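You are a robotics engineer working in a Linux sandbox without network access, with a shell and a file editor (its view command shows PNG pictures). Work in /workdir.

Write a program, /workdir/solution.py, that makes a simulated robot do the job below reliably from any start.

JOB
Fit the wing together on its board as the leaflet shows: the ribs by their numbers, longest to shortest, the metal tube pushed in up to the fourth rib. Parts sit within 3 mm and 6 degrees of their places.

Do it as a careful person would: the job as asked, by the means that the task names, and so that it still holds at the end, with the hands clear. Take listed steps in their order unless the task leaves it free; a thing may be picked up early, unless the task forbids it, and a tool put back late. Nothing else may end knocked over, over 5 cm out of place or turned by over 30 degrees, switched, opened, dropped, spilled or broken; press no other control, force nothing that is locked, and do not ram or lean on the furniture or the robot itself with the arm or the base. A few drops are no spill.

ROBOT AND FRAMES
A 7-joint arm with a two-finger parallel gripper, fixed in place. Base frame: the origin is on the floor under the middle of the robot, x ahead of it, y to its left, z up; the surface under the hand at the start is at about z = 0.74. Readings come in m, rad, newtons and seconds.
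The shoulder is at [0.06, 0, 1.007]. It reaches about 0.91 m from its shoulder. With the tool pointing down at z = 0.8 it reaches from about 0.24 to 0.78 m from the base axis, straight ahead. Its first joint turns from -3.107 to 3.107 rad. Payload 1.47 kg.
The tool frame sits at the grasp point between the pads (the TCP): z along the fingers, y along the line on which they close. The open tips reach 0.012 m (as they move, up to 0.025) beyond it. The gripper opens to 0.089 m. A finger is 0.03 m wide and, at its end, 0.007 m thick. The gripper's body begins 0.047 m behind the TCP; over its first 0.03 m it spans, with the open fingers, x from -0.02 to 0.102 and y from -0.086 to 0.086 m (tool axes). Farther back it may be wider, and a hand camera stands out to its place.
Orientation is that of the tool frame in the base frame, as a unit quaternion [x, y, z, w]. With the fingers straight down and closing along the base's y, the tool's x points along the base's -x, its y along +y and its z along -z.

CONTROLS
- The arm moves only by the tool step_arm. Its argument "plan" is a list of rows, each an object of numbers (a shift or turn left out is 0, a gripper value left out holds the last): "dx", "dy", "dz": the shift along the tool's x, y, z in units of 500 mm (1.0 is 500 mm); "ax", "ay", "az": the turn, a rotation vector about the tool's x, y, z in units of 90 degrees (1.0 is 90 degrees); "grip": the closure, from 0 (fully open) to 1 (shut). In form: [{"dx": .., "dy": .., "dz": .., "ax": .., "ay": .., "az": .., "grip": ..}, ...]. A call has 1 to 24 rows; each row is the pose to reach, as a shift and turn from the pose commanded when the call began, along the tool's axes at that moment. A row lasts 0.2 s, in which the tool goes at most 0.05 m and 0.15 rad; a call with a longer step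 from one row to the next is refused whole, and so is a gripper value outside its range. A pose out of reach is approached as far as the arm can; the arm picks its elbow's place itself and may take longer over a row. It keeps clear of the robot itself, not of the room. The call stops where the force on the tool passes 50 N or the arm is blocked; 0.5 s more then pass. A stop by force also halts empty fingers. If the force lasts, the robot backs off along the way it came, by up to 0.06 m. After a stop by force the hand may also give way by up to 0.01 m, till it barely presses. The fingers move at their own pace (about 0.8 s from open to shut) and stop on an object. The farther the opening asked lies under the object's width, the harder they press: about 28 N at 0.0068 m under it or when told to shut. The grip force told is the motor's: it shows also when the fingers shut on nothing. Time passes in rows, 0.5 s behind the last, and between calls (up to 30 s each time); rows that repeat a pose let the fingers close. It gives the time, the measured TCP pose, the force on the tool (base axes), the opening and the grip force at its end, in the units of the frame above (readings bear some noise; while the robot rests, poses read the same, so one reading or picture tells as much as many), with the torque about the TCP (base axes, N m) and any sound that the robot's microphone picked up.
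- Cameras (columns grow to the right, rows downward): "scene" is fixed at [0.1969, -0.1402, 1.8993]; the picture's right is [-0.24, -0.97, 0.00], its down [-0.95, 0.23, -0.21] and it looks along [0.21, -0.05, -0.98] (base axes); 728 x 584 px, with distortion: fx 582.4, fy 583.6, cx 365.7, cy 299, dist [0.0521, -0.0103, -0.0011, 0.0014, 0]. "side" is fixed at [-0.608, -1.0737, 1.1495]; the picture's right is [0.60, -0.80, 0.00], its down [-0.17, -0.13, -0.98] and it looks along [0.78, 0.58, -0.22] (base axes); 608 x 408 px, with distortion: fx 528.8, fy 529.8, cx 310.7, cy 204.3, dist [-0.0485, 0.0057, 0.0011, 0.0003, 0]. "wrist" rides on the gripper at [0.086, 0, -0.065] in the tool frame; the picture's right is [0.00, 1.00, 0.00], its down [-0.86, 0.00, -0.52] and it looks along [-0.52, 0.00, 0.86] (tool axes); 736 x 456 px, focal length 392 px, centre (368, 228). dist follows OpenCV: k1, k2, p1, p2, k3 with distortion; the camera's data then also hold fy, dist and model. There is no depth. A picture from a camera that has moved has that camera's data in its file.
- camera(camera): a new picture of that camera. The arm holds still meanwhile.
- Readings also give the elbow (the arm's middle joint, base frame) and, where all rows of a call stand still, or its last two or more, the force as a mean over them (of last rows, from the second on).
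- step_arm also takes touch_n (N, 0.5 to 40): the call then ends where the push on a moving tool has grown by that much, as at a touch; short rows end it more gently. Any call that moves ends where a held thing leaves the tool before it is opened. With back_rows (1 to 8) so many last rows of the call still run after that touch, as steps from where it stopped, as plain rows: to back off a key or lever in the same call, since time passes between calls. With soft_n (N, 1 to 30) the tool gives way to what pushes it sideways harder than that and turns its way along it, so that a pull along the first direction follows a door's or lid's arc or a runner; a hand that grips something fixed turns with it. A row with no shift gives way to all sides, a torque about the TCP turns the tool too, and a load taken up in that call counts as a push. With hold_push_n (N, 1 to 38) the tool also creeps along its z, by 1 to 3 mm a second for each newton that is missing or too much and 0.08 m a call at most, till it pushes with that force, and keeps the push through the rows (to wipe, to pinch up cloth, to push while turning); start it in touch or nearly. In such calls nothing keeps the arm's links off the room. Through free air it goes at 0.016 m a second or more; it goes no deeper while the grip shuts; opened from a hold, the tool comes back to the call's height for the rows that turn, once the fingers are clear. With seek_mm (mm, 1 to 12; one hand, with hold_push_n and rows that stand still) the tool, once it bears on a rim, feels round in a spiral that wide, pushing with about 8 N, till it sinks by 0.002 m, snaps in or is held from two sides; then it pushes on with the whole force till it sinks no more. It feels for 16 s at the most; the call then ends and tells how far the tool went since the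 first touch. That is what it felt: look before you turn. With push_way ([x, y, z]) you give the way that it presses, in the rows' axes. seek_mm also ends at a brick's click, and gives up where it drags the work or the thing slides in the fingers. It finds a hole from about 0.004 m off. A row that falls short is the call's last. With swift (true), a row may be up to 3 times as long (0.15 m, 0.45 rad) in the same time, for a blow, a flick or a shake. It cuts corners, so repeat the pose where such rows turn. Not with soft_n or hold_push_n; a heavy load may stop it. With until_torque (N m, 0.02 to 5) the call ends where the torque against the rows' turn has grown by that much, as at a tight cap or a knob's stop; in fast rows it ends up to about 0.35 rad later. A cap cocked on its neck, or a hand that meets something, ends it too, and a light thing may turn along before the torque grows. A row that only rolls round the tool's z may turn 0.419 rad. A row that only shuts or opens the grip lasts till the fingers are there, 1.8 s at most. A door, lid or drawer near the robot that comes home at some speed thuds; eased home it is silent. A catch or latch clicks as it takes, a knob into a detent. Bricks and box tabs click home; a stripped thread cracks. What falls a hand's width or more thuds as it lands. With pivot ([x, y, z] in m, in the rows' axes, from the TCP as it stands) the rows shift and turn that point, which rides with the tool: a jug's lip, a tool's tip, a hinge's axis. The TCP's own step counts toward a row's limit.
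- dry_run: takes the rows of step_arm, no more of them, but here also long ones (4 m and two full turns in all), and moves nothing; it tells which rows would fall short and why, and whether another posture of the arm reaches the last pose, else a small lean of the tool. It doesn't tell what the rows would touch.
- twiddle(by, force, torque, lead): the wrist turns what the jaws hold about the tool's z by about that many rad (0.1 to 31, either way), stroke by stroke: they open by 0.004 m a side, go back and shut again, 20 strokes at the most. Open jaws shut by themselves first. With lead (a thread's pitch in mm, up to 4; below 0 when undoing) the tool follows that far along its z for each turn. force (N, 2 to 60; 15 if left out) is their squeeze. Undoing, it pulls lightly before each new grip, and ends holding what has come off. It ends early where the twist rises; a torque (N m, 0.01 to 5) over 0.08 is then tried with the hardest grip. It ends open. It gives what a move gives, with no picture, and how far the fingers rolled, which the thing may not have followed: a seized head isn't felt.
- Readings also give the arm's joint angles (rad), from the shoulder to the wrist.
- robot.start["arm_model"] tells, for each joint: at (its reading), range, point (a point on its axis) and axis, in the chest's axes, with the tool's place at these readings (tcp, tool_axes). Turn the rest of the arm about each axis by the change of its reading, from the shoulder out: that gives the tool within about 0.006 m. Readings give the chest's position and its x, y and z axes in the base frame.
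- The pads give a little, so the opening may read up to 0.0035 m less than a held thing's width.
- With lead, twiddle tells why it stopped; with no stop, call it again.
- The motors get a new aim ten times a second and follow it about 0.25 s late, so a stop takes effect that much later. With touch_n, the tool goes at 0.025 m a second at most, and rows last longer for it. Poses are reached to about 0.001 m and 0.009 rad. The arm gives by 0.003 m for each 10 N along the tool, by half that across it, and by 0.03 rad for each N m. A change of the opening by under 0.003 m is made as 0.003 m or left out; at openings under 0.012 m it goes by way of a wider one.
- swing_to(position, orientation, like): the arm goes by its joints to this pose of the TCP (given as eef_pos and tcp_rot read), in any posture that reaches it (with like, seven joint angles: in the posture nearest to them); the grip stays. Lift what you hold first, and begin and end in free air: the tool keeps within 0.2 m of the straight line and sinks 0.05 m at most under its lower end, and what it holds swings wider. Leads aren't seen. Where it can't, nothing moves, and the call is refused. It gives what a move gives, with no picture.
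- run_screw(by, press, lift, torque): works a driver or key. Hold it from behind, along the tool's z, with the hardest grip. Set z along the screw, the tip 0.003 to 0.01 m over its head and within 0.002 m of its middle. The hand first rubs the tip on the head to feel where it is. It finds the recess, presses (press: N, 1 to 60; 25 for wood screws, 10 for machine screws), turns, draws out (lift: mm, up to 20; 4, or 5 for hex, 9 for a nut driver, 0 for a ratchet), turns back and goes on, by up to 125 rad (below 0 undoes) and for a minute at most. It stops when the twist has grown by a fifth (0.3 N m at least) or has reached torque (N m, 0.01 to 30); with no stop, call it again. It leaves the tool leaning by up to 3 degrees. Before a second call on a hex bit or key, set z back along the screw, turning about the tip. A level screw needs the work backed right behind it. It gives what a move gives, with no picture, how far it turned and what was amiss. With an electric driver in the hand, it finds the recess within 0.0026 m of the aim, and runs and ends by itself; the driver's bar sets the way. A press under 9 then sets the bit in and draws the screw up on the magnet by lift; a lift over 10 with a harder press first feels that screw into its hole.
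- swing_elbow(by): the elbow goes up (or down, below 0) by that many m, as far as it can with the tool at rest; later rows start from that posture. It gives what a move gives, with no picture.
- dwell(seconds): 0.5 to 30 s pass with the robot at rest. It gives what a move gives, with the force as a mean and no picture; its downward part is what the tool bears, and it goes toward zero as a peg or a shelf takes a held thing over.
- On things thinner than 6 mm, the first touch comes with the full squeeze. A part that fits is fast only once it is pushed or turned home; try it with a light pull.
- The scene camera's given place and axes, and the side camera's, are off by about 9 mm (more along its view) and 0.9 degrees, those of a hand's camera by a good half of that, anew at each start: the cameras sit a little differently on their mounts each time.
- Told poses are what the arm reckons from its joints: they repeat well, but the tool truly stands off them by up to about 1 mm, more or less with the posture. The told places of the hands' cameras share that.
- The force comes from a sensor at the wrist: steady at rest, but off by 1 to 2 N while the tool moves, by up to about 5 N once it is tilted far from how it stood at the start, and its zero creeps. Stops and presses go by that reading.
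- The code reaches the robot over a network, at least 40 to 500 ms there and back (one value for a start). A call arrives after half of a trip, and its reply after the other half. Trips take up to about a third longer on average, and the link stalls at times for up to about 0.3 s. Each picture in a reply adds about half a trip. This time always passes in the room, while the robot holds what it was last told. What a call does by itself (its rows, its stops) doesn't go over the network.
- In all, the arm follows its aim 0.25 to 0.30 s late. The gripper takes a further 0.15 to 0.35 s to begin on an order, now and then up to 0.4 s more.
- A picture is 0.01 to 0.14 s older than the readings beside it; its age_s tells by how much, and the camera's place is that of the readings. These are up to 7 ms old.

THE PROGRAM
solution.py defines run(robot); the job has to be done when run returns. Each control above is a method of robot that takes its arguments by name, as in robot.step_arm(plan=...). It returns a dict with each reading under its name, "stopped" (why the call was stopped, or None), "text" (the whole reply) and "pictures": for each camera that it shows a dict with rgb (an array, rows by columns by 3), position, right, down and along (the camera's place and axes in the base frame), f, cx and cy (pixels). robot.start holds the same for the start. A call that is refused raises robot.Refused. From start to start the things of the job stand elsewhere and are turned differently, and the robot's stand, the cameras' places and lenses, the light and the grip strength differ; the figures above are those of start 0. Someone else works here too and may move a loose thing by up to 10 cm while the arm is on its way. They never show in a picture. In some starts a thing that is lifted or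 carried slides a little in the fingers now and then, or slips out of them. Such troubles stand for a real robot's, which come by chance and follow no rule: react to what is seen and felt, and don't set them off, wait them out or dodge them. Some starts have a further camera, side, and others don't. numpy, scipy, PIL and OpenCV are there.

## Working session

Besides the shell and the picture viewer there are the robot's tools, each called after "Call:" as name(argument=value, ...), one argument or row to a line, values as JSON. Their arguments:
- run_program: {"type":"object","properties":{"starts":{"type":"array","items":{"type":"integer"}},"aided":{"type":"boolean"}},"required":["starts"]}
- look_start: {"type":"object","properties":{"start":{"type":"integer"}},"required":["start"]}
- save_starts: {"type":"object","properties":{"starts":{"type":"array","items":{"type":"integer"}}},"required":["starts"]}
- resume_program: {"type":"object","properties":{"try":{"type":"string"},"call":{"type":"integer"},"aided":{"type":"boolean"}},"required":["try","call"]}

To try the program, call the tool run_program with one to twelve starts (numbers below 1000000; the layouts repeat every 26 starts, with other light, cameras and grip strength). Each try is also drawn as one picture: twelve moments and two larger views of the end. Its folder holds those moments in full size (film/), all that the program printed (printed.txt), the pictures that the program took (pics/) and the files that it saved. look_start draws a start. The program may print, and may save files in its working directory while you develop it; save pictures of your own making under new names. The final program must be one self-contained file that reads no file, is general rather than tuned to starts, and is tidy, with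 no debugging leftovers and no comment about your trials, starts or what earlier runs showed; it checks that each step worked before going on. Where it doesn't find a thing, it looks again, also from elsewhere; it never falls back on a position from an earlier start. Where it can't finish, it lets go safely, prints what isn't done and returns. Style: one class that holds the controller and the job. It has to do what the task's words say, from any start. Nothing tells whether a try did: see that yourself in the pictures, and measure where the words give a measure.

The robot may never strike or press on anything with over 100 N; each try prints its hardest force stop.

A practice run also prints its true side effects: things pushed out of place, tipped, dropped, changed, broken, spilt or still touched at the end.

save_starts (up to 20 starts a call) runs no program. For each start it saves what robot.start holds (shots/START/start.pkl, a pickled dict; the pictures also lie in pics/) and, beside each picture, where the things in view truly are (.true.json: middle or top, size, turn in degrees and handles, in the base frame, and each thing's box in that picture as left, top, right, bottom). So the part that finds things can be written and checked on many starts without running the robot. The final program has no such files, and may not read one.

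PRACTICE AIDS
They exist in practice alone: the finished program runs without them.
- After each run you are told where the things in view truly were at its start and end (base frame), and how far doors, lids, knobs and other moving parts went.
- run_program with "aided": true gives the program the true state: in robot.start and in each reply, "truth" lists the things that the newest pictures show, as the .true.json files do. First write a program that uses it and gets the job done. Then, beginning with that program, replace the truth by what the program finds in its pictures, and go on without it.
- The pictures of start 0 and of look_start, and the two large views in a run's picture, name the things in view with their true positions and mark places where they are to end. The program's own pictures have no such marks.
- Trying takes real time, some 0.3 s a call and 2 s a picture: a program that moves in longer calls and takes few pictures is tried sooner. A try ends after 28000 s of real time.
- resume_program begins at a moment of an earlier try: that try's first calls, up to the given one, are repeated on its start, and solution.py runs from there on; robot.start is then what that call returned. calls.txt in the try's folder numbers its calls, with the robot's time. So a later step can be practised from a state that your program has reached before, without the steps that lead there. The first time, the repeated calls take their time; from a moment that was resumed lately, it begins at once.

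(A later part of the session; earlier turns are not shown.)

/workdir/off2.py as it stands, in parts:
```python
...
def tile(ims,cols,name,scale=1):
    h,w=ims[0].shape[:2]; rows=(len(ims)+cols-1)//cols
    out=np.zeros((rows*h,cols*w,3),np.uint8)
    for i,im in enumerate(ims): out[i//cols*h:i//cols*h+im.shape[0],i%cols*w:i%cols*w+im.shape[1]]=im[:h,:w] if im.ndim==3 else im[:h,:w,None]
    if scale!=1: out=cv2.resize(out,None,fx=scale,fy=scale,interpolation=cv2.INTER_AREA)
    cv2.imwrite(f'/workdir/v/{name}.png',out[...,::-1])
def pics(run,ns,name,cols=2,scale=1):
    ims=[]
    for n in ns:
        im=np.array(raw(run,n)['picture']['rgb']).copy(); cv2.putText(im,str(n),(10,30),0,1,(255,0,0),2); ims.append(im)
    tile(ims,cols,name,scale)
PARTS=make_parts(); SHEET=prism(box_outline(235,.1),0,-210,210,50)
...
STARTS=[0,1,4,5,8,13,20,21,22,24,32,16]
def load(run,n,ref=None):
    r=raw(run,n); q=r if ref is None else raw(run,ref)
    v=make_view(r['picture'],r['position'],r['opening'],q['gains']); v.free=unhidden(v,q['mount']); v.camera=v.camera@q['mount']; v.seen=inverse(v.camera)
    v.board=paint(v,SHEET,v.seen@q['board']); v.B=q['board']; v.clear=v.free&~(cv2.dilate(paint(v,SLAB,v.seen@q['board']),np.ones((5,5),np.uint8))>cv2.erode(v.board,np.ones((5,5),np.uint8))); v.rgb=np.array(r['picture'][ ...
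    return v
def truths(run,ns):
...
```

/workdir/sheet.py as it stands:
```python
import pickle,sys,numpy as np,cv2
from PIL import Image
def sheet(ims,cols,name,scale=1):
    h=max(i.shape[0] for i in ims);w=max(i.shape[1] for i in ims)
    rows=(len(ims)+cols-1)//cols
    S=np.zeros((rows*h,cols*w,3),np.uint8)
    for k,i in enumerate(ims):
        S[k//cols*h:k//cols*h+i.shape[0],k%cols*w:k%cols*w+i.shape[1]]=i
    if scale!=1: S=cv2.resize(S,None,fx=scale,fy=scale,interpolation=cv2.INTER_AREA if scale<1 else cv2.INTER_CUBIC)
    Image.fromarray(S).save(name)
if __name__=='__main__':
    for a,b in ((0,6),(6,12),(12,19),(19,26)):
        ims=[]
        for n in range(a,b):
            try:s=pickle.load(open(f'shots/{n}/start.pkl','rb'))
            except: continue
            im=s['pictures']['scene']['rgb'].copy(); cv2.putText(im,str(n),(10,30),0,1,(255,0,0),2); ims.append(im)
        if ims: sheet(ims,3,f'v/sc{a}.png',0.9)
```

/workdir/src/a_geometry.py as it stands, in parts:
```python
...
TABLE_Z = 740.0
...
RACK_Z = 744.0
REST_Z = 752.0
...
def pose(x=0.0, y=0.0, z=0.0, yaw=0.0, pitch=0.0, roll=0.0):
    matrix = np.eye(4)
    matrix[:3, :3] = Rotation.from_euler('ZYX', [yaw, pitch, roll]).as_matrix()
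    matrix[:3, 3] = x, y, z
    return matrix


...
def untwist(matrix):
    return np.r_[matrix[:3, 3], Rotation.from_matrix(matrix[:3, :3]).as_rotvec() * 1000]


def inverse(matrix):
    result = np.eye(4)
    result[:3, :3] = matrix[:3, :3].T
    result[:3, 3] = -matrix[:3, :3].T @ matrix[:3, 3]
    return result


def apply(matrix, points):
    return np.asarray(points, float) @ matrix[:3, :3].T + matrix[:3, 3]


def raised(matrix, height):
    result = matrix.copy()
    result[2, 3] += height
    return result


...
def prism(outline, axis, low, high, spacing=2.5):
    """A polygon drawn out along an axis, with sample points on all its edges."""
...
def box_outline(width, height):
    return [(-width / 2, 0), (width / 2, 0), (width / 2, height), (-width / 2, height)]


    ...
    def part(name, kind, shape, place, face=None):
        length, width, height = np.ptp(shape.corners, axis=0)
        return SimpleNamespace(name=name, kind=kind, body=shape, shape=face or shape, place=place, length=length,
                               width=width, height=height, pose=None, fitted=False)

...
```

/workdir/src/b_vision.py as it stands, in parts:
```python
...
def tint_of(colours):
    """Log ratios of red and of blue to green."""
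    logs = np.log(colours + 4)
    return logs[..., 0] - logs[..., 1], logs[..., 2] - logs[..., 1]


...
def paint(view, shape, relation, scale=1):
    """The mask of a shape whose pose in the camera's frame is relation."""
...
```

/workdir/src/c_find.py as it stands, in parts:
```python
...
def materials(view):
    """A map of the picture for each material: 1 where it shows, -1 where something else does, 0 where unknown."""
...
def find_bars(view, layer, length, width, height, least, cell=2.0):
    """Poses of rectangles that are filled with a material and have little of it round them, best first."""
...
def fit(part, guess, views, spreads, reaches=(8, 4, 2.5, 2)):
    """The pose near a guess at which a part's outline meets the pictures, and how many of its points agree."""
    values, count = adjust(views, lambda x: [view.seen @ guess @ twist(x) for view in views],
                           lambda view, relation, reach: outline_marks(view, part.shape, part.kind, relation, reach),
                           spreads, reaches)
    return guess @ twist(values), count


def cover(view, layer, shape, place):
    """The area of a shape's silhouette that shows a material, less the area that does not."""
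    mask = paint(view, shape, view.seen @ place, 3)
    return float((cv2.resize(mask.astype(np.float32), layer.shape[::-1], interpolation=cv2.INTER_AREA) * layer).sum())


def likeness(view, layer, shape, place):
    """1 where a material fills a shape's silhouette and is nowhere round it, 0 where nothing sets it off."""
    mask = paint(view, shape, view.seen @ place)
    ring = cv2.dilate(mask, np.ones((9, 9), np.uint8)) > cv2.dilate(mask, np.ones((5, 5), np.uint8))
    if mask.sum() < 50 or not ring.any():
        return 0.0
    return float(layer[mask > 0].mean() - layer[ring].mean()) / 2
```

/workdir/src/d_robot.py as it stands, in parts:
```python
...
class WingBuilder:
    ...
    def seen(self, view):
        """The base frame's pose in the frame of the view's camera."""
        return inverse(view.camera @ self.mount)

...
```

```bash
cd /workdir && cat src/y_phys.py off2.py t9.py; ls runs v | head -100
```

```text
    def truth(self, part):
        for r in (self.robot.camera(camera='scene'), self.robot.start):
            for t in r['truth']:
                name = {'joiner tube': 'tube', 'wing tip block': 'tip block'}.get(t['name'], t['name']); yaw = np.radians(t['yaw'])
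                if name == 'plywood rib': name = 'rib %d' % round((156 - t['size'][1] * 1000) / 6 + 1); yaw += np.pi / 2
                if name == 'tip block': yaw += np.pi / 2
                if name == part.name:
                    self.note('truth', t)
                    return pose(t['centre'][0] * 1000, t['centre'][1] * 1000, t['centre'][2] * 1000 - part.height / 2 + self.board[2, 3] - 760, yaw)

    def do(self, part):
        self.note('=====', part.name)
        T = self.truth(part)
        if part.kind == 'rib': T[2, 3] = self.board[2, 3] - 16
        yaw, bearing = heading_of(T), bearing_of(T[:3, 3])
        views = []
        wide = part.width + 10
        if part.kind not in ('rib', 'tip'):
            h = min((yaw + np.pi / 2, yaw - np.pi / 2), key=lambda h: abs(wrap(h - bearing - np.sign(wrap(bearing_of(self.board[:3, 3]) - bearing)) * np.pi / 2)))
            views.append(self.look(T[:3, 3], 230, h, 0.05, opening=88))
            T, n = self.fit(part, T, views, [3, 3, 1, 1, 1, 20])
        flip = 0 if abs(wrap(yaw - bearing)) < np.pi / 2 + 0.6 else np.pi
        off = {'rib': max(0, part.length / 2 - 68), 'tube': -38}.get(part.kind, 0)
        tips = {'spar': 3, 'edge': 1.5, 'rib': 7, 'carbon': 2.5, 'tip': 11.5, 'tube': -1}[part.kind]
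        G = hand((off, 0, tips + fingertip(part.width)), flip)
        hover = raised(T @ G @ pose(10), 45)
        self.travel(hover, opening=wide); self.swing(hover)
        views.append(self.photo())
        T, n = self.fit(part, T, views[-1:], [3 if part.kind in ('rib', 'tip', 'spar') else 0.01, 3, 0.01, 0.01, 0.01, 20])
        self.move(raised(T @ G, 30)); self.move(T @ G, stride=5, touch_n=6)
        self.set_opening(0)
        G = inverse(T) @ self.measured()
        self.move(raised(self.aim, 30), stride=10)
        v = self.photo()
        self.fit(part, v.tool @ inverse(G), [v], [2, 2, 0.01, 0.01, 0.01, 10])
        target = self.board @ part.place @ G
        if part.kind == 'tube':
            return self.tube(part, G)
        self.travel(raised(target, 24), 860)
        v = self.photo()
        B = self.board_in(v)
        H, n = self.fit(part, v.tool @ inverse(G), [v], [2 if part.kind in ('rib', 'tip', 'spar') else 0.01, 2, 0.01, 0.01, 0.01, 10])
        target = B @ part.place @ inverse(H) @ v.tool
        low = 10 if part.kind == 'tip' else -2
        self.move(raised(target, 17))
        ok = self.move(raised(target, low), stride=1.5, touch_n=5)
        self.note('PLACED', untwist(inverse(target) @ self.measured()).round(1), self.force())
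        self.photo()
        self.set_opening(part.width + 8)
        self.move(raised(self.aim, 45), stride=15)
        if part.kind == 'tip':
            self.photo()
            top = self.board @ part.place @ hand((8, -3, 16 + fingertip(0)), 0)
            self.move(raised(top, 25), opening=0); self.set_opening(0)
            self.move(raised(top, -2), stride=1.5, touch_n=8)
            self.note('PRESSED', untwist(inverse(top) @ self.measured()).round(1), self.force())
            self.move(raised(self.aim, 55), stride=15)
        v = self.photo()
        self.fit(part, self.board_in(v) @ part.place, [v], [2, 2, 1, 1, 1, 10])

    def tube(self, part, G):
        at = lambda u: self.board @ pose(u + 29) @ part.place @ G
        self.travel(raised(at(-168), 20), 860)
        v = self.photo()
        B = self.board_in(v)
        H, n = self.fit(part, v.tool @ inverse(G), [v], [0.01, 2, 0.01, 0.01, 0.01, 10])
        at = lambda u: B @ pose(u + 29) @ part.place @ inverse(H) @ v.tool
        self.move(at(-168), stride=8)
        for dy, dz in ((0, 0), (0, .8), (0, -.8), (.8, 0), (-.8, 0), (0, 1.6), (0, -1.6)):
            self.move(at(-165) @ pose(0, dy, dz))
            ok = self.move(at(-58) @ pose(0, dy, dz), stride=2, touch_n=4)
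            u = apply(inverse(at(0)), self.measured()[:3, 3])
            self.note('POKE', dy, dz, u.round(1), self.force())
            self.photo()
            if ok: break
            self.move(at(-167) @ pose(0, dy, dz), stride=8)
        self.set_opening(18)
        self.move(self.aim @ pose(-32), stride=10)
        self.set_opening(0)
        self.move(self.aim @ pose(33), stride=1.5, touch_n=4)
        self.set_opening(18)
        self.move(raised(self.aim, 70), stride=15)
        self.photo()

    def work(self):
        self.find_board()
        for part in self.parts:
            self.do(part)
        self.look(self.board[:3, 3], 300, heading_of(self.board) + np.pi / 2, 0.3, opening=88)
        self.look(apply(self.board, (-130, 10, 0)), 170, heading_of(self.board) + np.pi, 0.0)
        self.look(apply(self.board, (130, 10, 0)), 170, heading_of(self.board), 0.0)


def run(robot):
    Dev(robot).work()
import pickle,numpy as np,cv2,time,glob,os,json
np.set_printoptions(suppress=True, linewidth=220, precision=2)
exec(''.join(open(f'/workdir/src/{n}.py').read() for n in ('a_geometry','b_vision','c_find')))
def raw(run,n): return pickle.load(open(f'/workdir/runs/{run}/p{n}.pkl','rb'))
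def tile(ims,cols,name,scale=1):
    h,w=ims[0].shape[:2]; rows=(len(ims)+cols-1)//cols
    out=np.zeros((rows*h,cols*w,3),np.uint8)
    for i,im in enumerate(ims): out[i//cols*h:i//cols*h+im.shape[0],i%cols*w:i%cols*w+im.shape[1]]=im[:h,:w] if im.ndim==3 else im[:h,:w,None]
    if scale!=1: out=cv2.resize(out,None,fx=scale,fy=scale,interpolation=cv2.INTER_AREA)
    cv2.imwrite(f'/workdir/v/{name}.png',out[...,::-1])
def pics(run,ns,name,cols=2,scale=1):
    ims=[]
    for n in ns:
        im=np.array(raw(run,n)['picture']['rgb']).copy(); cv2.putText(im,str(n),(10,30),0,1,(255,0,0),2); ims.append(im)
    tile(ims,cols,name,scale)
PARTS=make_parts(); SHEET=prism(box_outline(235,.1),0,-210,210,50)
SLAB=prism([(-117.5,-20),(117.5,-20),(117.5,0),(-117.5,0)],0,-210,210,50)
STARTS=[0,1,4,5,8,13,20,21,22,24,32,16]
def load(run,n,ref=None):
    r=raw(run,n); q=r if ref is None else raw(run,ref)
    v=make_view(r['picture'],r['position'],r['opening'],q['gains']); v.free=unhidden(v,q['mount']); v.camera=v.camera@q['mount']; v.seen=inverse(v.camera)
    v.board=paint(v,SHEET,v.seen@q['board']); v.B=q['board']; v.clear=v.free&~(cv2.dilate(paint(v,SLAB,v.seen@q['board']),np.ones((5,5),np.uint8))>cv2.erode(v.board,np.ones((5,5),np.uint8))); v.rgb=np.array(r['picture']['rgb']); v.raw=r; v.name=f'{run[4:]}/{n}'
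    return v
def truths(run,ns):
    out={}
    for n in ns:
        for t in raw(run,n)['truth'] or []:
            name={'joiner tube':'tube','wing tip block':'tip block'}.get(t['name'],t['name']); yaw=np.radians(t['yaw'])
            if name=='plywood rib': name='rib %d'%round((156-t['size'][1]*1000)/6+1); yaw+=np.pi/2
            if name=='tip block': yaw+=np.pi/2
            h=[p.height for p in PARTS if p.name==name]
            out[name]=pose(t['centre'][0]*1000,t['centre'][1]*1000,t['centre'][2]*1000-(h[0]/2 if h else 0),yaw)
    return out
from off2 import *
rng=np.random.default_rng(0)
for i,n in ((0,11),(1,12),(2,13),(3,14)):
    p=PARTS[i]; print(p.name)
    for s in STARTS:
        run=f'010_start{s}'; T=truths(run,range(8,19))[p.name]
        v=load(run,n); w=load(run,10 if not(s==20 and i==0) else 9); M=materials(v); out=[]
        G=T@twist(rng.normal(size=6)*[2,1,2,0,0,5])
        for q in ((PARTS[:2] if i<2 else [p])):
            for f in (0,np.pi):
                F,c=fit(q,G@pose(yaw=f),[v,w],[4,3,4,1,40,20],(14,8,4,2.5,2))
                F,c=fit(q,F,[v],[1,1,1,.1,5,5],(2.5,2))
                out.append(f"{cover(v,M['rib'],q.shape,F):5.0f}/{c:3d}/{likeness(v,M[q.kind],q.shape,F):.2f}")
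        m=cv2.erode(paint(v,p.shape,v.seen@F),np.ones((3,3),np.uint8))&v.free; r,b=tint_of(v.image[m>0])
        print(f'{s:2d}',' '.join(out),f'hue {np.median(-b)/np.median(r):.2f}' if i<2 else '')
runs:
002_start1
004_start0
006_start11
006_start25
007_start0
008_start0
009_start11
010_start0
010_start1
010_start13
010_start16
010_start20
010_start21
010_start22
010_start24
010_start32
010_start4
010_start5
010_start8

v:
a.png
ar.png
as.png
b.png
br.png
bs.png
c.png
sc0.png
sc12.png
sc19.png
sc6.png
x.png
x0.png
x11.png
xt0.png
```

View /workdir/start0/pics/000_scene.png

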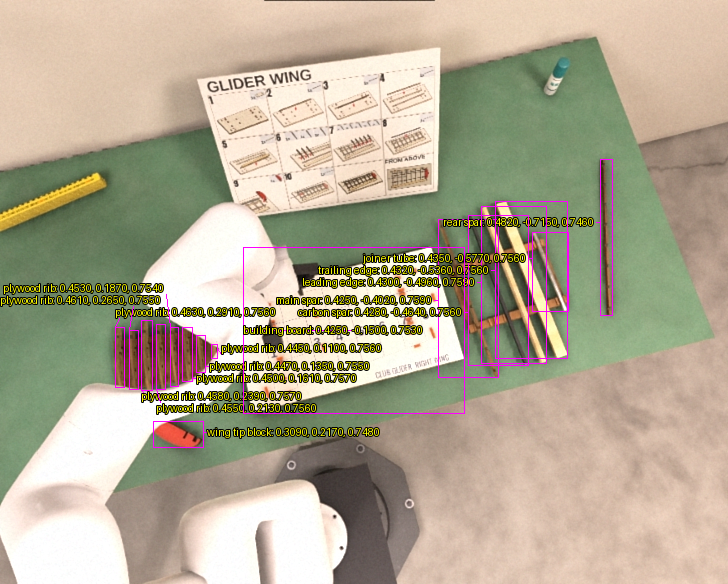

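```bash
cd /workdir && cat t8.py t7.py lay.py; python -c "
from off2 import *
pics('010_start0',[8,9,10,17,18,11],'a',2)
"; ls runs/010_start0 runs/009_start11 | head -60
```

```text
from off2 import *
for s in STARTS:
    run=f'010_start{s}'; TT=truths(run,range(8,19))
    for n in (8,9,10):
        v=load(run,n); t=time.time(); M=materials(v); out=[]
        for i,W in ((0,4),(2,6),(3,22),(12,6),(14,6),(13,24)):
            p=PARTS[i]
            for P in find_bars(v,M[p.kind],p.length,W,757,.35)[:5]:
                opts=[fit(p,raised(P@pose(yaw=f),746-757 if i!=13 else 740-757),[v],[6,4,5 if i!=13 else 1,.1,15 if i!=13 else .1,20 if i!=13 else 60]) for f in ((0,np.pi) if i in(2,13) else (0,))]
                F,c=max(opts,key=lambda o:likeness(v,M[p.kind],p.shape,o[0])); l=likeness(v,M[p.kind],p.shape,F)
                best=min(TT,key=lambda k:np.linalg.norm(TT[k][:2,3]-F[:2,3]) if not k.startswith('rib ') and k!='strip rest' else 1e9); e=inverse(TT[best])@F
                d=np.linalg.norm(e[:2,3]); out.append(f"{p.name[:2]}>"+(f"{best[:2]}({e[0,3]:.0f},{e[1,3]:.0f},{e[2,3]:.0f})" if d<25 else "??")+f"{l:.2f}/{c}")
        if n==10 or s in (0,20,24): print(s,n,' '.join(out))
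        else: print(s,n,' '.join(o for o in out if '??' in o or o[:2]!=o[3:5] and o[3:5]!='re'))
from off2 import *
for k,(i,n) in enumerate(((0,11),(1,12),(2,13),(3,14),(12,15),(14,16))):
    p=PARTS[i]; print(p.name)
    for s in STARTS:
        run=f'010_start{s}'; T=truths(run,range(8,19))[p.name]; row=[]
        vs=[load(run,n),load(run,10 if not(s==20 and i==0) else 9)]
        F,c,val=fit(p,T,vs,[3,3,3,10,60,30])
        for v in vs:
            m=cv2.erode(paint(v,p.shape,v.seen@F),np.ones((3,3),np.uint8))&v.free
            col=v.image[m>0]; r,b=tint_of(col)
            if not len(col): continue
            q=lambda a:' '.join('%5.2f'%x for x in np.percentile(a,[15,50,85]))
            row.append(f'r {q(r)} b {q(b)} g/w {q(col[:,1]/v.white)}')
        print(f'{s:2d} {c:4d}',val.round(0),' | '.join(row))
import json,glob,pickle,numpy as np,cv2
L={}
for s in list(range(43))+[51,77]:
    for f in glob.glob(f'shots/{s}/pics/*.true.json'):
        t=json.load(open(f))
        if isinstance(t,dict): t=t.get('things',t)
        for x in t:
            n=x['name']
            if n=='plywood rib': n='rib %d'%round((156-max(x['size'][:2])*1000)/6+1)
            L.setdefault(s%26,{})[n]=x
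pickle.dump(L,open('layouts.pkl','wb'))
ims=[]
for k in range(26):
    im=np.full((400,400,3),255,np.uint8); S=0.24
    P=lambda p:(int(200-p[1]*S),int(300-p[0]*S))
    cv2.circle(im,P((60,0)),int(720*S),(200,200,200),1); cv2.circle(im,P((60,0)),3,(0,0,0),-1)
    for n,x in L[k].items():
        if 'size' not in x or 'centre' not in x: continue
        c=np.array(x['centre'][:2])*1000; a=np.radians(x.get('yaw',0)); sx,sy=np.array(x['size'][:2])*500
        R=np.array([[np.cos(a),-np.sin(a)],[np.sin(a),np.cos(a)]])
        pts=np.array([P(c+R@[i*sx,j*sy]) for i,j in ((1,1),(1,-1),(-1,-1),(-1,1))])
        col={'main spar':(255,0,0),'rear spar':(0,0,255),'leading edge':(0,160,0),'trailing edge':(200,160,0),'wing tip block':(255,0,255)}.get(n,(90,90,90))
        cv2.polylines(im,[pts],True,col,1)
    cv2.putText(im,str(k),(5,20),0,.7,(0,0,0),2); ims.append(im)
from sheet import sheet
sheet([i[70:370] if False else i for i in ims[:15]],5,'v/a.png'); sheet(ims[15:],4,'v/b.png')
print({n for k in L for n in L[k]})
for k in range(26):
    print(k,' '.join(f"{n[:4]}({x['centre'][0]*1000:.0f},{x['centre'][1]*1000:.0f},{x['foot_top_z'][0]*1000:.0f},y{x['yaw']:.0f},t{x['tilt']})" for n,x in L[k].items() if n in('main spar','rear spar','leading edge','trailing edge','joiner tube','rib rack','wing tip block')))
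runs/009_start11:
calls.txt
film
film.png
p1.pkl
p10.pkl
p11.pkl
p12.pkl
p13.pkl
p14.pkl
p15.pkl
p16.pkl
p17.pkl
p18.pkl
p19.pkl
p2.pkl
p20.pkl
p21.pkl
p22.pkl
p23.pkl
p24.pkl
p25.pkl
p26.pkl
p27.pkl
p28.pkl
p29.pkl
p3.pkl
p30.pkl
p31.pkl
p32.pkl
p33.pkl
p34.pkl
p35.pkl
p36.pkl
p37.pkl
p38.pkl
p39.pkl
p4.pkl
p40.pkl
p41.pkl
p42.pkl
p43.pkl
p44.pkl
p45.pkl
p46.pkl
p47.pkl
p48.pkl
p49.pkl
p5.pkl
p50.pkl
p51.pkl
p52.pkl
p53.pkl
p54.pkl
p55.pkl
p56.pkl
p57.pkl
p58.pkl
p59.pkl
p6.pkl
```

View /workdir/v/a.png

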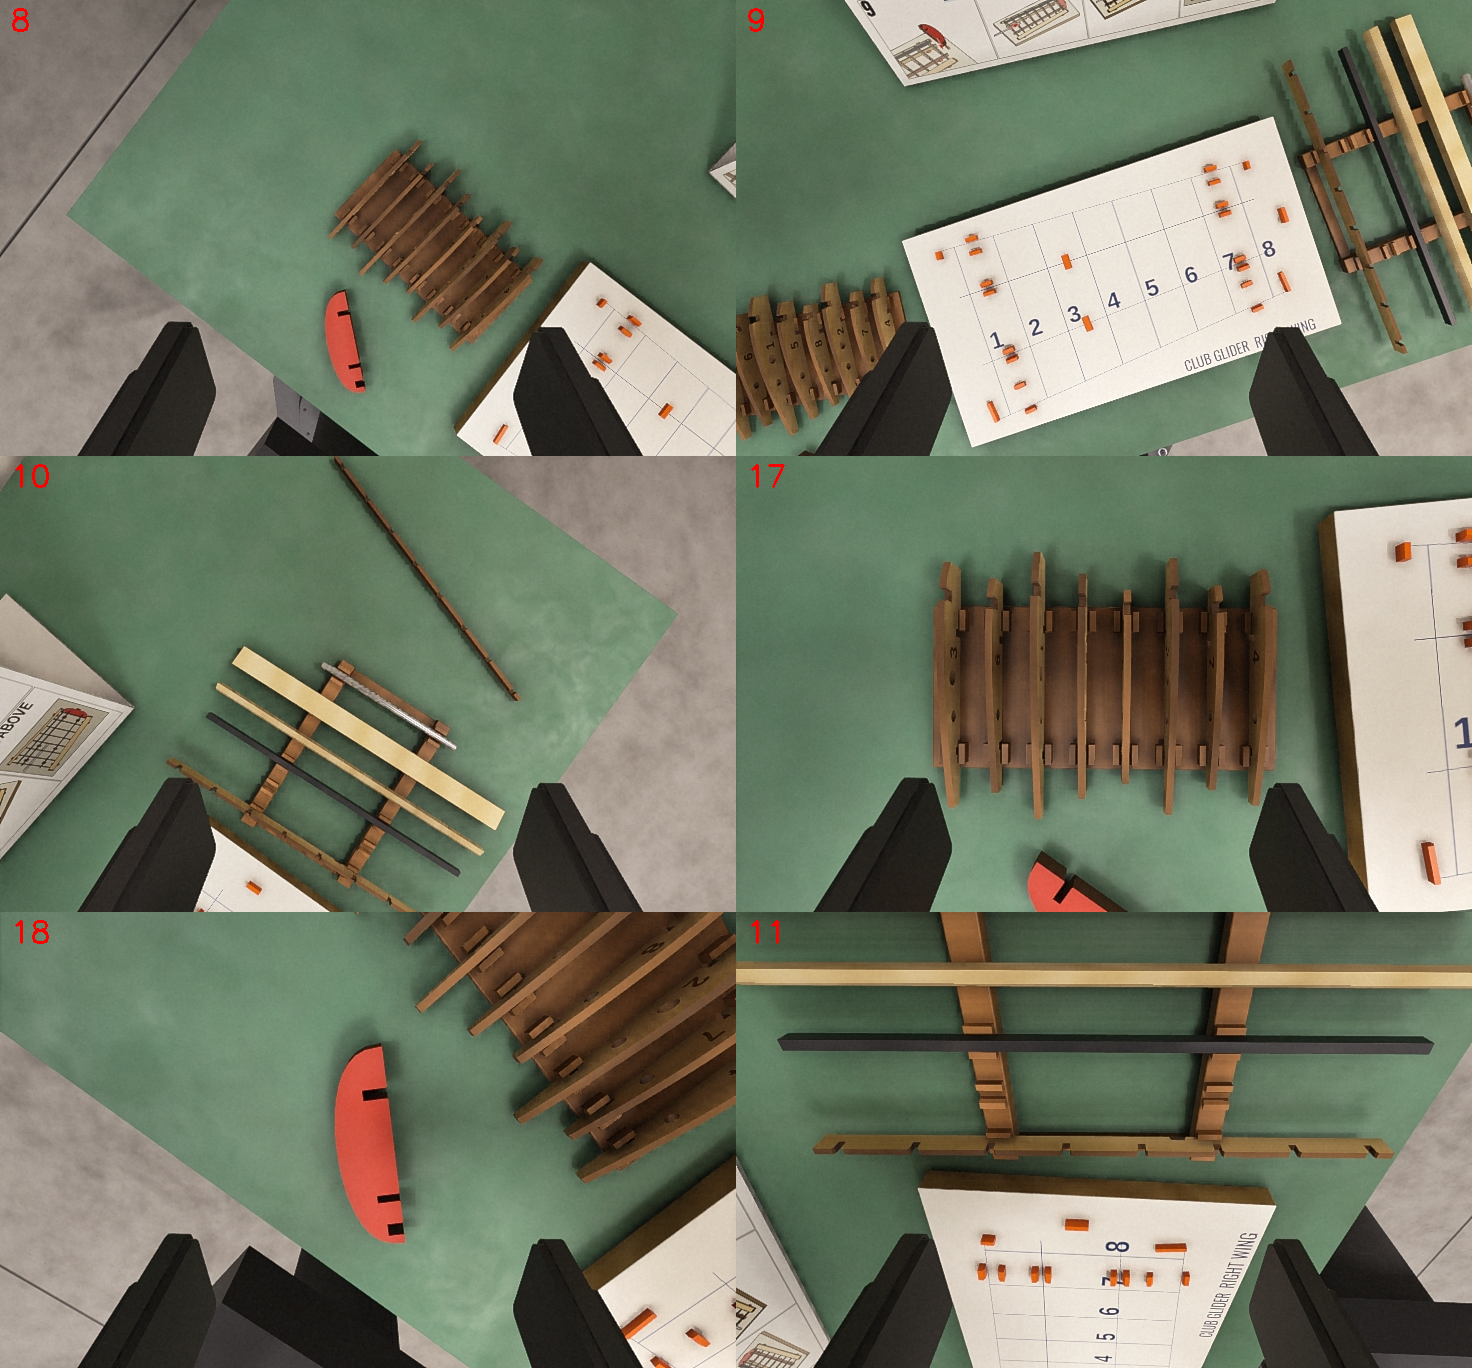

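```bash
cd /workdir && grep -n "=====\|#pic" runs/009_start11/printed.txt | awk '{ if ($0 ~ /=====/) printf "\n%s %s %s: ", $3,$4,$5; else printf "%s ", $3 }'; echo; python - <<'E'
import pickle,numpy as np
L=pickle.load(open('layouts.pkl','rb'))
print({n for k in L for n in L[k]})
print(L[0]['building board']); print(L[0].get('rib rack')); print(L[0].get('strip rest'))
E
python -c "
from off2 import *
pics('009_start11',[9,11,13,32,34,35,36,69,73],'a',3,0.8)
"
```

```text
1 2 3 4 5 6 7 
main spar : 8 9 10 11 12 13 
rear spar : 14 15 16 17 18 19 
leading edge : 20 21 22 23 24 25 
trailing edge : 26 27 28 29 30 31 
rib 1 : 32 33 34 35 36 
rib 2 : 37 38 39 40 41 
rib 3 : 42 43 44 45 46 
rib 4 : 47 48 49 50 51 
rib 5 : 52 53 54 55 56 
rib 6 : 57 58 59 60 61 
rib 7 : 62 63 64 65 66 
rib 8 : 67 68 69 70 71 
carbon spar : 72 73 74 75 76 77 
tip block : 78 79 80 81 82 83 
tube  : 84 85 86 87 88 89 90 91 92 
{'trailing edge', 'main spar', 'leading edge', 'rib 2', 'rib 5', 'rear spar', 'wing tip block', 'strip rest', 'rib 8', 'carbon spar', 'rib rack', 'joiner tube', 'building board', 'rib 1', 'rib 3', 'rib 7', 'rib 6', 'rib 4'}
{'name': 'building board', 'centre': [0.425, -0.15, 0.753], 'size': [0.42, 0.235, 0.027], 'yaw': -90.0, 'tilt': 0, 'foot_top_z': [0.74, 0.767], 'box': [235, 280, 484, 442]}
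None
None
```

View /workdir/v/a.png

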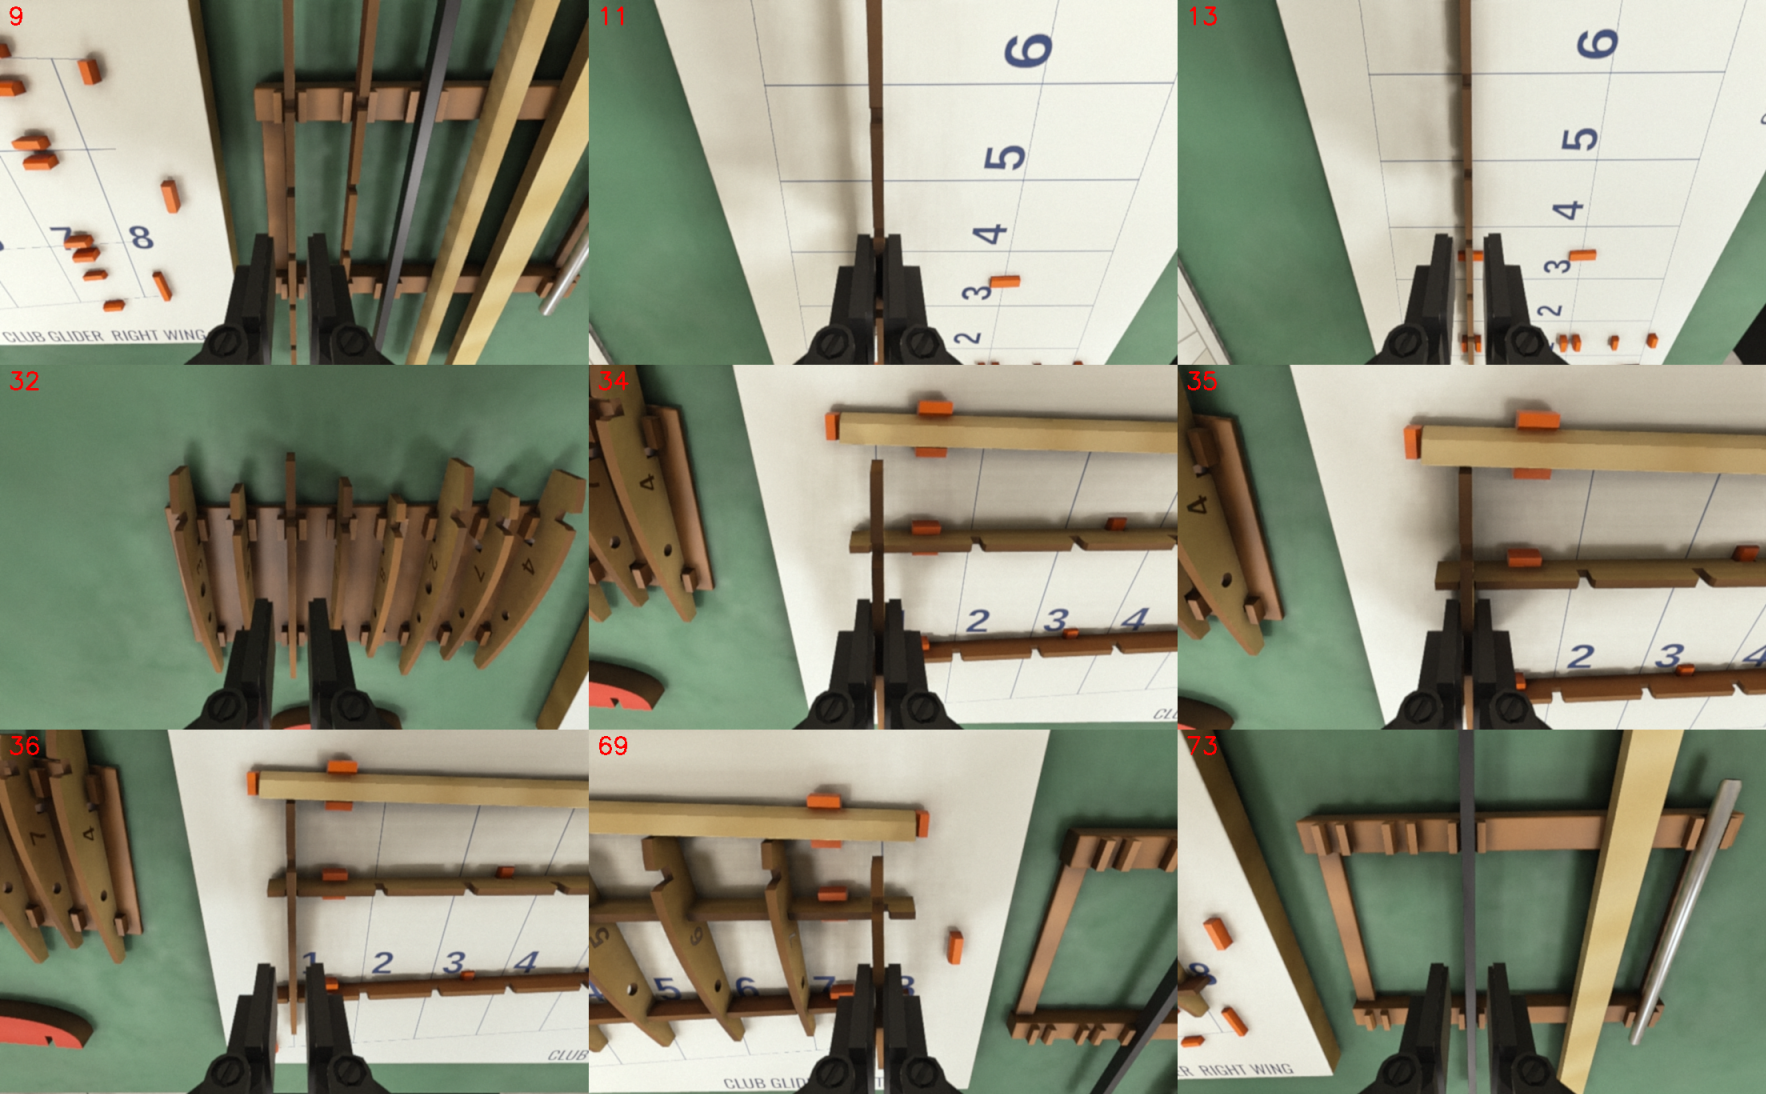

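```bash
cd /workdir && cat >> src/c_find.py <<'E'


def slid(view, place, height):
    """A pose moved along the camera's line of sight to another height."""
    eye, result = view.camera[:3, 3], place.copy()
    result[:3, 3] = eye + (place[:3, 3] - eye) * (height - eye[2]) / (place[2, 3] - eye[2])
    return result


def levelled(part, place):
    """A fitted pose without its roll, which the fingers take out, and laid on the surface that it is nearly on."""
    yaw, pitch, _ = Rotation.from_matrix(place[:3, :3]).as_euler('ZYX')
    result = pose(*apply(place, (0, 0, part.height / 2)), yaw, pitch if abs(pitch) > 0.015 else 0) @ pose(z=-part.height / 2)
    return result


def spar_hue(view, part, place):
    """How yellow a spar is: the main spar is of a yellower wood than the rear one."""
    inside = (cv2.erode(paint(view, part.shape, view.seen @ place), np.ones((3, 3), np.uint8)) > 0) & view.free
    red, blue = tint_of(view.image[inside])
    return -np.median(blue) / max(np.median(red), 0.01) if inside.any() else 0.0


def measure_strip(part, guess, wide, close):
    """A strip's pose from a wide and a close view; it is tried both ways round and on each surface."""
    wood = materials(close)['rib' if part.kind in ('spar', 'edge') else part.kind]
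    options = []
    for surface in (REST_Z, TABLE_Z):
        start = raised(slid(wide, guess, surface + part.height / 2), -part.height / 2)
        for turn in (0, np.pi) if part.kind in ('spar', 'edge') else (0,):
            place, _ = fit(part, start @ pose(yaw=turn), [wide, close], [4, 3, 4, 1, 40, 20], (14, 8, 4, 2.5))
            place, count = fit(part, place, [wide, close], [1, 1, 1, 40 if part.kind == 'spar' else 1, 5, 5], (2.5, 2, 2))
            options.append((count, cover(close, wood, part.shape, place), likeness(close, wood, part.shape, place), place))
    return options


def read_rack(view, rack, ribs):
    """The poses of the ribs that stand in the rack, by name; they are told apart by their lengths."""
    floor = SimpleNamespace(kind='rib', shape=prism(box_outline(100, 4), 0, -106, 106))
    rack, _ = fit(floor, raised(rack, TABLE_Z - rack[2, 3]), [view], [4, 4, 0.01, 0.01, 0.01, 30], (12, 6, 3, 2))
    wood = materials(view)['rib'] * (paint(view, floor.shape, view.seen @ rack) == 0)
    found = {}
    for x in np.arange(-91, 92, 26):
        options = []
        for rib in ribs:
            for turn in (np.pi / 2, -np.pi / 2):
                place, _ = fit(rib, rack @ pose(x, 0, RACK_Z - TABLE_Z, turn), [view], [2, 1, 0.01, 0.01, 0.01, 8], (6, 2.5))
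                options.append((cover(view, wood, rib.shape, place), rib.name, place))
        options.sort(key=lambda option: -option[0])
        found[x] = options
    return rack, found
E
cat > t10.py <<'E'
from off2 import *
for s in STARTS:
    run=f'010_start{s}'; TT=truths(run,range(8,19))
    w=load(run,8); v=load(run,17); t=time.time()
    R=find_bars(w,materials(w)['rib'],212,100,745,.6)
    rack,found=read_rack(v,R[0],PARTS[4:12])
    out=[]
    for x,o in found.items():
        e=untwist(inverse(TT[o[0][1]])@o[0][2])
        out.append(f"{o[0][1][-1]}:{o[0][0]:.0f}+{o[0][0]-o[1][0]:.0f}({e[0]:.1f},{e[1]:.1f},{e[5]:.0f})")
    print(s,len(R),f'{time.time()-t:.0f}s',' '.join(out))
E
python t10.py
```

```text
0 1 2s 4:1056+346(-0.1,-0.2,2) 7:472+97(0.6,0.7,2) 2:989+79(0.1,0.3,2) 8:230+7(-0.1,-0.0,1) 5:496+11(0.6,0.0,1) 1:1197+115(0.1,-0.2,1) 6:610+102(-0.0,-0.6,2) 3:1306+189(0.6,-0.5,1)
1 1 2s 4:1277+281(0.8,0.6,-2) 7:547+117(0.9,0.6,1) 2:1239+102(0.0,0.2,0) 8:283+19(0.3,-0.1,-1) 5:536+15(0.5,-0.1,-1) 1:1253+105(0.6,0.6,-0) 6:675+115(0.7,0.4,-0) 3:1445+158(0.9,0.2,-0)
4 1 2s 5:616+91(2.3,-104.0,-6) 7:434+93(-0.5,0.5,-4) 2:924+89(-0.3,0.6,-6) 8:214+5(-0.6,0.1,-6) 5:487+22(-0.4,0.4,-7) 1:1172+116(-0.0,0.4,-6) 6:601+115(-0.5,-0.1,-7) 4:1076+70(1.6,183.2,-2)
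5 1 2s 4:1041+278(-0.0,0.3,-7) 7:469+99(0.3,0.4,-5) 2:1024+91(-0.2,0.8,-5) 8:238+18(-0.4,-0.0,-6) 5:469+14(0.0,0.2,-5) 1:1107+115(-0.4,0.8,-5) 6:573+104(0.0,0.8,-6) 3:705+19(0.3,3.1,-49)
8 1 2s 4:1142+390(-0.1,0.4,6) 7:503+101(-0.3,-0.1,7) 2:1086+80(-0.2,0.2,6) 8:264+15(-0.2,0.6,4) 5:521+1(2.1,0.3,-3131) 1:1260+90(-0.2,0.3,5) 6:668+77(-0.5,-0.3,3) 3:1441+64(-0.3,0.1,4)
13 1 2s 4:1212+233(-0.6,-0.1,7) 7:521+111(-0.2,-0.0,8) 2:1120+96(-0.5,-0.4,7) 8:248+7(-0.4,0.4,6) 5:521+9(-0.9,0.1,7) 1:1255+99(-0.5,0.2,6) 6:651+113(-0.8,-0.4,6) 3:1362+317(-0.1,-0.0,6)
20 1 2s 4:1097+291(0.1,-0.7,7) 7:491+98(-0.0,0.2,8) 2:1044+78(-0.2,-0.4,7) 8:250+12(-0.3,0.1,4) 5:501+14(0.1,0.3,6) 1:1197+123(-0.1,-0.3,7) 6:625+123(-0.1,0.5,5) 4:1101+145(0.2,181.9,10)
21 1 2s 4:544+14(0.2,-4.1,41) 7:448+95(-0.3,-0.6,-8) 2:932+71(-0.4,-0.9,-9) 8:217+3(0.3,-0.4,-10) 5:529+29(0.2,-0.6,-9) 1:1227+95(-0.6,-0.2,-10) 6:632+104(-0.7,-0.5,-10) 3:1354+169(-0.0,0.1,-9)
22 1 2s 3:794+24(-4.3,-184.5,33) 7:479+99(-0.9,-0.9,-2) 2:1011+49(-1.4,-0.5,-1) 8:229+15(-0.5,-1.8,-5) 5:467+22(-0.9,-1.2,-2) 1:1141+59(-1.3,-0.9,-4) 6:598+79(-1.0,-2.2,-5) 3:1297+111(-1.0,-1.8,-5)
24 1 2s 4:1198+309(-0.2,0.8,4) 7:512+100(0.2,-0.0,5) 2:1093+83(-0.2,0.2,5) 8:262+16(0.5,0.1,3) 5:504+3(2.5,0.5,-3131) 1:1227+106(-0.1,0.8,4) 6:648+114(0.2,-0.3,3) 3:1379+202(-0.1,0.1,4)
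32 1 2s 4:564+5(1.1,-3.0,39) 7:470+97(0.1,-0.2,3) 2:988+91(0.2,0.0,2) 8:230+6(0.5,0.3,1) 5:515+18(0.9,-0.2,0) 1:1209+99(0.0,-0.3,2) 6:616+113(0.3,-0.1,1) 3:1329+162(0.8,-0.6,2)
16 1 2s 4:919+341(0.2,0.2,-3) 7:457+114(0.5,0.8,-2) 2:968+95(0.3,0.4,-3) 8:222+2(0.4,-0.1,-3) 5:502+21(0.5,0.9,-4) 1:1206+114(-0.5,0.5,-4) 6:632+112(-0.6,0.1,-3) 3:1318+155(-0.5,-0.0,-2)
```

```bash
cd /workdir && cat > t11.py <<'E'
from off2 import *
for i,n,W in ((0,11,4),(1,12,4),(2,13,6),(3,14,22),(12,15,6),(14,16,6)):
    p=PARTS[i]; print(p.name)
    for s in (0,1,8,20,22,24,16):
        run=f'010_start{s}'; T=truths(run,range(8,19))[p.name]
        v=load(run,n); w=load(run,10 if not(s==20 and i==0) else 9)
        G=min(find_bars(w,materials(w)[p.kind],p.length,W,757,.35),key=lambda g:np.linalg.norm(g[:2,3]-T[:2,3]))
        o=measure_strip(p,G,w,v); out=[]
        for c,cv,l,F in o:
            e=untwist(inverse(T)@F); out.append(f"{'+' if abs(e[5])<1000 else '-'}{c}/{cv:.0f}/{l:.2f}")
        F=max(o,key=lambda k:k[0])[3]; y,pt,r=Rotation.from_matrix(F[:3,:3]).as_euler('ZYX')*1000
        print(f'{s:2d}',' '.join(out),(inverse(T)@F)[:3,3].round(1),f'z{F[2,3]:.1f} p{pt:.0f} r{r:.0f}',f'hue {spar_hue(v,p,F):.2f}' if i<2 else '')
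E
python t11.py
```

```text
main spar
 0 +410/10321/0.74 -385/10286/0.74 +410/10321/0.74 -385/10287/0.74 [-0.4  0.9 -0.5] z751.5 p-0 r2 hue 2.11
 1 +511/10571/0.73 -481/10465/0.72 +510/10571/0.73 -481/10465/0.72 [-1.5 -0.1 -0.1] z751.9 p-0 r98 hue 1.89
 8 -572/10988/0.91 +628/11181/0.93 -573/10991/0.91 +628/11180/0.93 [-0.4  0.2 -0.4] z747.6 p-47 r-6 hue 2.12
20 +637/7991/0.96 -594/7887/0.95 +638/7991/0.96 -594/7886/0.95 [-0.5  0.1  0.6] z740.6 p-1 r9 hue 2.03
22 +641/9452/0.96 -595/9330/0.96 +641/9452/0.96 -595/9331/0.96 [-2.9  0.4 -2.7] z737.3 p7 r6 hue 2.42
24 +538/7300/0.71 -490/7111/0.71 +539/7302/0.71 -492/7097/0.71 [-0.7  0.7 -0.7] z750.3 p62 r-2 hue 1.73
16 +444/10765/0.77 -403/10668/0.78 +444/10765/0.77 -403/10670/0.78 [-1.3  0.6 -0.3] z751.7 p-0 r8 hue 1.96
rear spar
 0 -473/8202/0.93 +511/8332/0.93 -470/8202/0.94 +513/8333/0.93 [-1.1  0.2  0.4] z740.4 p2 r-4 hue 1.16
 1 -504/10472/0.84 +545/10668/0.85 -502/10472/0.84 +544/10668/0.85 [-0.9 -0.1 -0.3] z751.7 p1 r-5 hue 1.03
 8 +517/8801/0.95 -471/8668/0.93 +517/8798/0.95 -470/8679/0.93 [-0.8 -0.4 -0.1] z739.9 p-0 r-15 hue 1.17
20 +596/8680/0.96 -579/8574/0.96 +595/8679/0.96 -578/8573/0.96 [-1.   0.3 -0.6] z739.4 p-2 r11 hue 1.23
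22 +544/9686/0.85 -519/9586/0.84 +544/9686/0.85 -520/9586/0.84 [-2.9  0.5 -1.8] z750.2 p1 r-4 hue 1.18
24 +531/9204/0.81 -495/9097/0.81 +532/9204/0.81 -495/9097/0.81 [-0.8  0.4 -0.1] z751.9 p-1 r0 hue 1.04
16 +535/8882/0.79 -487/8700/0.77 +535/8882/0.79 -488/8700/0.77 [-0.8  0.4 -0.4] z752.6 p-1 r-7 hue 1.18
leading edge
 0 +498/10031/0.89 -240/8102/0.69 +498/10031/0.89 -222/8053/0.68 [-0.1  0.1 -1. ] z751.0 p-1 r0 
 1 -200/10493/0.70 +413/12007/0.89 -240/9869/0.68 +413/12007/0.89 [-0.  -0.2 -0.6] z751.4 p1 r0 
 8 +411/11192/0.89 -204/9903/0.71 +411/11192/0.89 -203/9901/0.71 [ 0.1  0.9 -1. ] z751.0 p-0 r0 
20 +458/11066/0.88 -245/8733/0.68 +460/11066/0.88 -245/8732/0.68 [-0.2 -0.4  0.1] z752.1 p-3 r0 
22 +417/10277/0.89 -163/8073/0.68 +417/10277/0.89 -241/8079/0.68 [-2.6  0.5 -3.6] z748.4 p-0 r0 
24 +510/11136/0.85 -342/8735/0.66 +510/11136/0.85 -331/8753/0.67 [ 0.2  0.3 -0.5] z751.5 p-1 r0 
16 +418/10930/0.87 -242/9002/0.68 +417/10930/0.87 -243/9012/0.68 [-0.3  0.2 -0.1] z751.9 p-6 r0 
trailing edge
 0 +505/22182/0.89 -374/20104/0.58 +505/22182/0.89 -374/20104/0.58 [ 0.3  0.2 -0.7] z751.3 p1 r0 
 1 -366/22836/0.57 +457/25179/0.89 -367/22836/0.57 +457/25179/0.89 [-0.4 -0.5  0. ] z752.0 p1 r0 
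 8 +469/23368/0.89 -360/21194/0.63 +470/23368/0.89 -362/21194/0.63 [ 0.  -0.1 -0. ] z752.0 p-1 r0 
20 +540/21793/0.89 -397/19374/0.51 +540/21793/0.89 -395/19375/0.51 [-0.1  0.2  0.5] z752.5 p1 r0 
22 +519/18992/0.87 -379/16786/0.75 +519/18992/0.87 -379/16786/0.75 [-2.3  0.1 -4. ] z748.0 p3 r1 
24 +449/23231/0.88 -349/20472/0.49 +449/23231/0.88 -349/20472/0.49 [ 0.6  0.4 -0.3] z751.7 p-1 r0 
16 +527/22397/0.89 -375/20308/0.54 +527/22397/0.89 -375/20308/0.54 [ 0.   0.7 -0.6] z751.4 p-1 r0 
carbon spar
 0 +327/3717/0.66 +324/3717/0.66 [ 0.1  0.2 -0.3] z751.2 p-0 r0 
 1 -300/2666/0.61 -284/2656/0.58 [ 0.4 -0.8  0.1] z751.6 p-0 r-0 
 8 +306/3493/0.65 +281/3236/0.63 [-0.2  0.5  0.1] z751.6 p0 r0 
20 +288/3543/0.65 +285/3543/0.65 [-0.6  0.3 -0.1] z751.4 p2 r0 
22 +312/3487/0.65 +314/3487/0.65 [-1.1  0.2 -2.9] z748.6 p1 r0 
24 +312/1123/0.53 +310/1121/0.53 [-0.4  0.8 -0.1] z751.4 p-3 r0 
16 +286/3814/0.66 +281/3814/0.66 [ 0.2  0.9 -0.4] z751.1 p-2 r0 
tube
 0 +115/3583/0.78 +116/3586/0.78 [-0.  -0.6  0.3] z752.3 p30 r0 
 1 -109/3946/0.70 -103/3903/0.74 [-0.6 -1.   1.1] z753.1 p-32 r-0 
 8 +121/2991/0.72 +122/2991/0.72 [-0.7  0.4 -1.1] z750.9 p-15 r0 
20 +126/3471/0.76 +117/3470/0.76 [-0.9 -1.6  1.3] z753.3 p11 r0 
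22 +110/1563/0.59 +110/1608/0.59 [-2.3 -1.1 -7.8] z744.2 p-31 r-0 
24 +92/2831/0.72 +70/-741/0.06 [ 1.  -0.5  0.7] z752.7 p1 r0 
16 +114/3766/0.80 +113/3722/0.79 [-0.5 -0.7  0.2] z752.2 p14 r0 
```

```bash
cd /workdir && python - <<'E'
from off2 import *
ims=[]
for s in (4,20,21,32):
    run=f'010_start{s}'; w=load(run,8); v=load(run,17)
    R=find_bars(w,materials(w)['rib'],212,100,745,.6)
    rack,found=read_rack(v,R[0],PARTS[4:12])
    im=v.rgb.copy()
    for x,o in found.items():
        p=[q for q in PARTS if q.name==o[0][1]][0]
        c,_=cv2.findContours(paint(v,p.shape,v.seen@o[0][2]),0,1); cv2.drawContours(im,c,-1,(255,255,0),1)
    ims+=[im,((materials(v)['rib']+1)*127).astype(np.uint8)]
tile(ims,2,'a',0.8)
E
```

```text
(no output)
```

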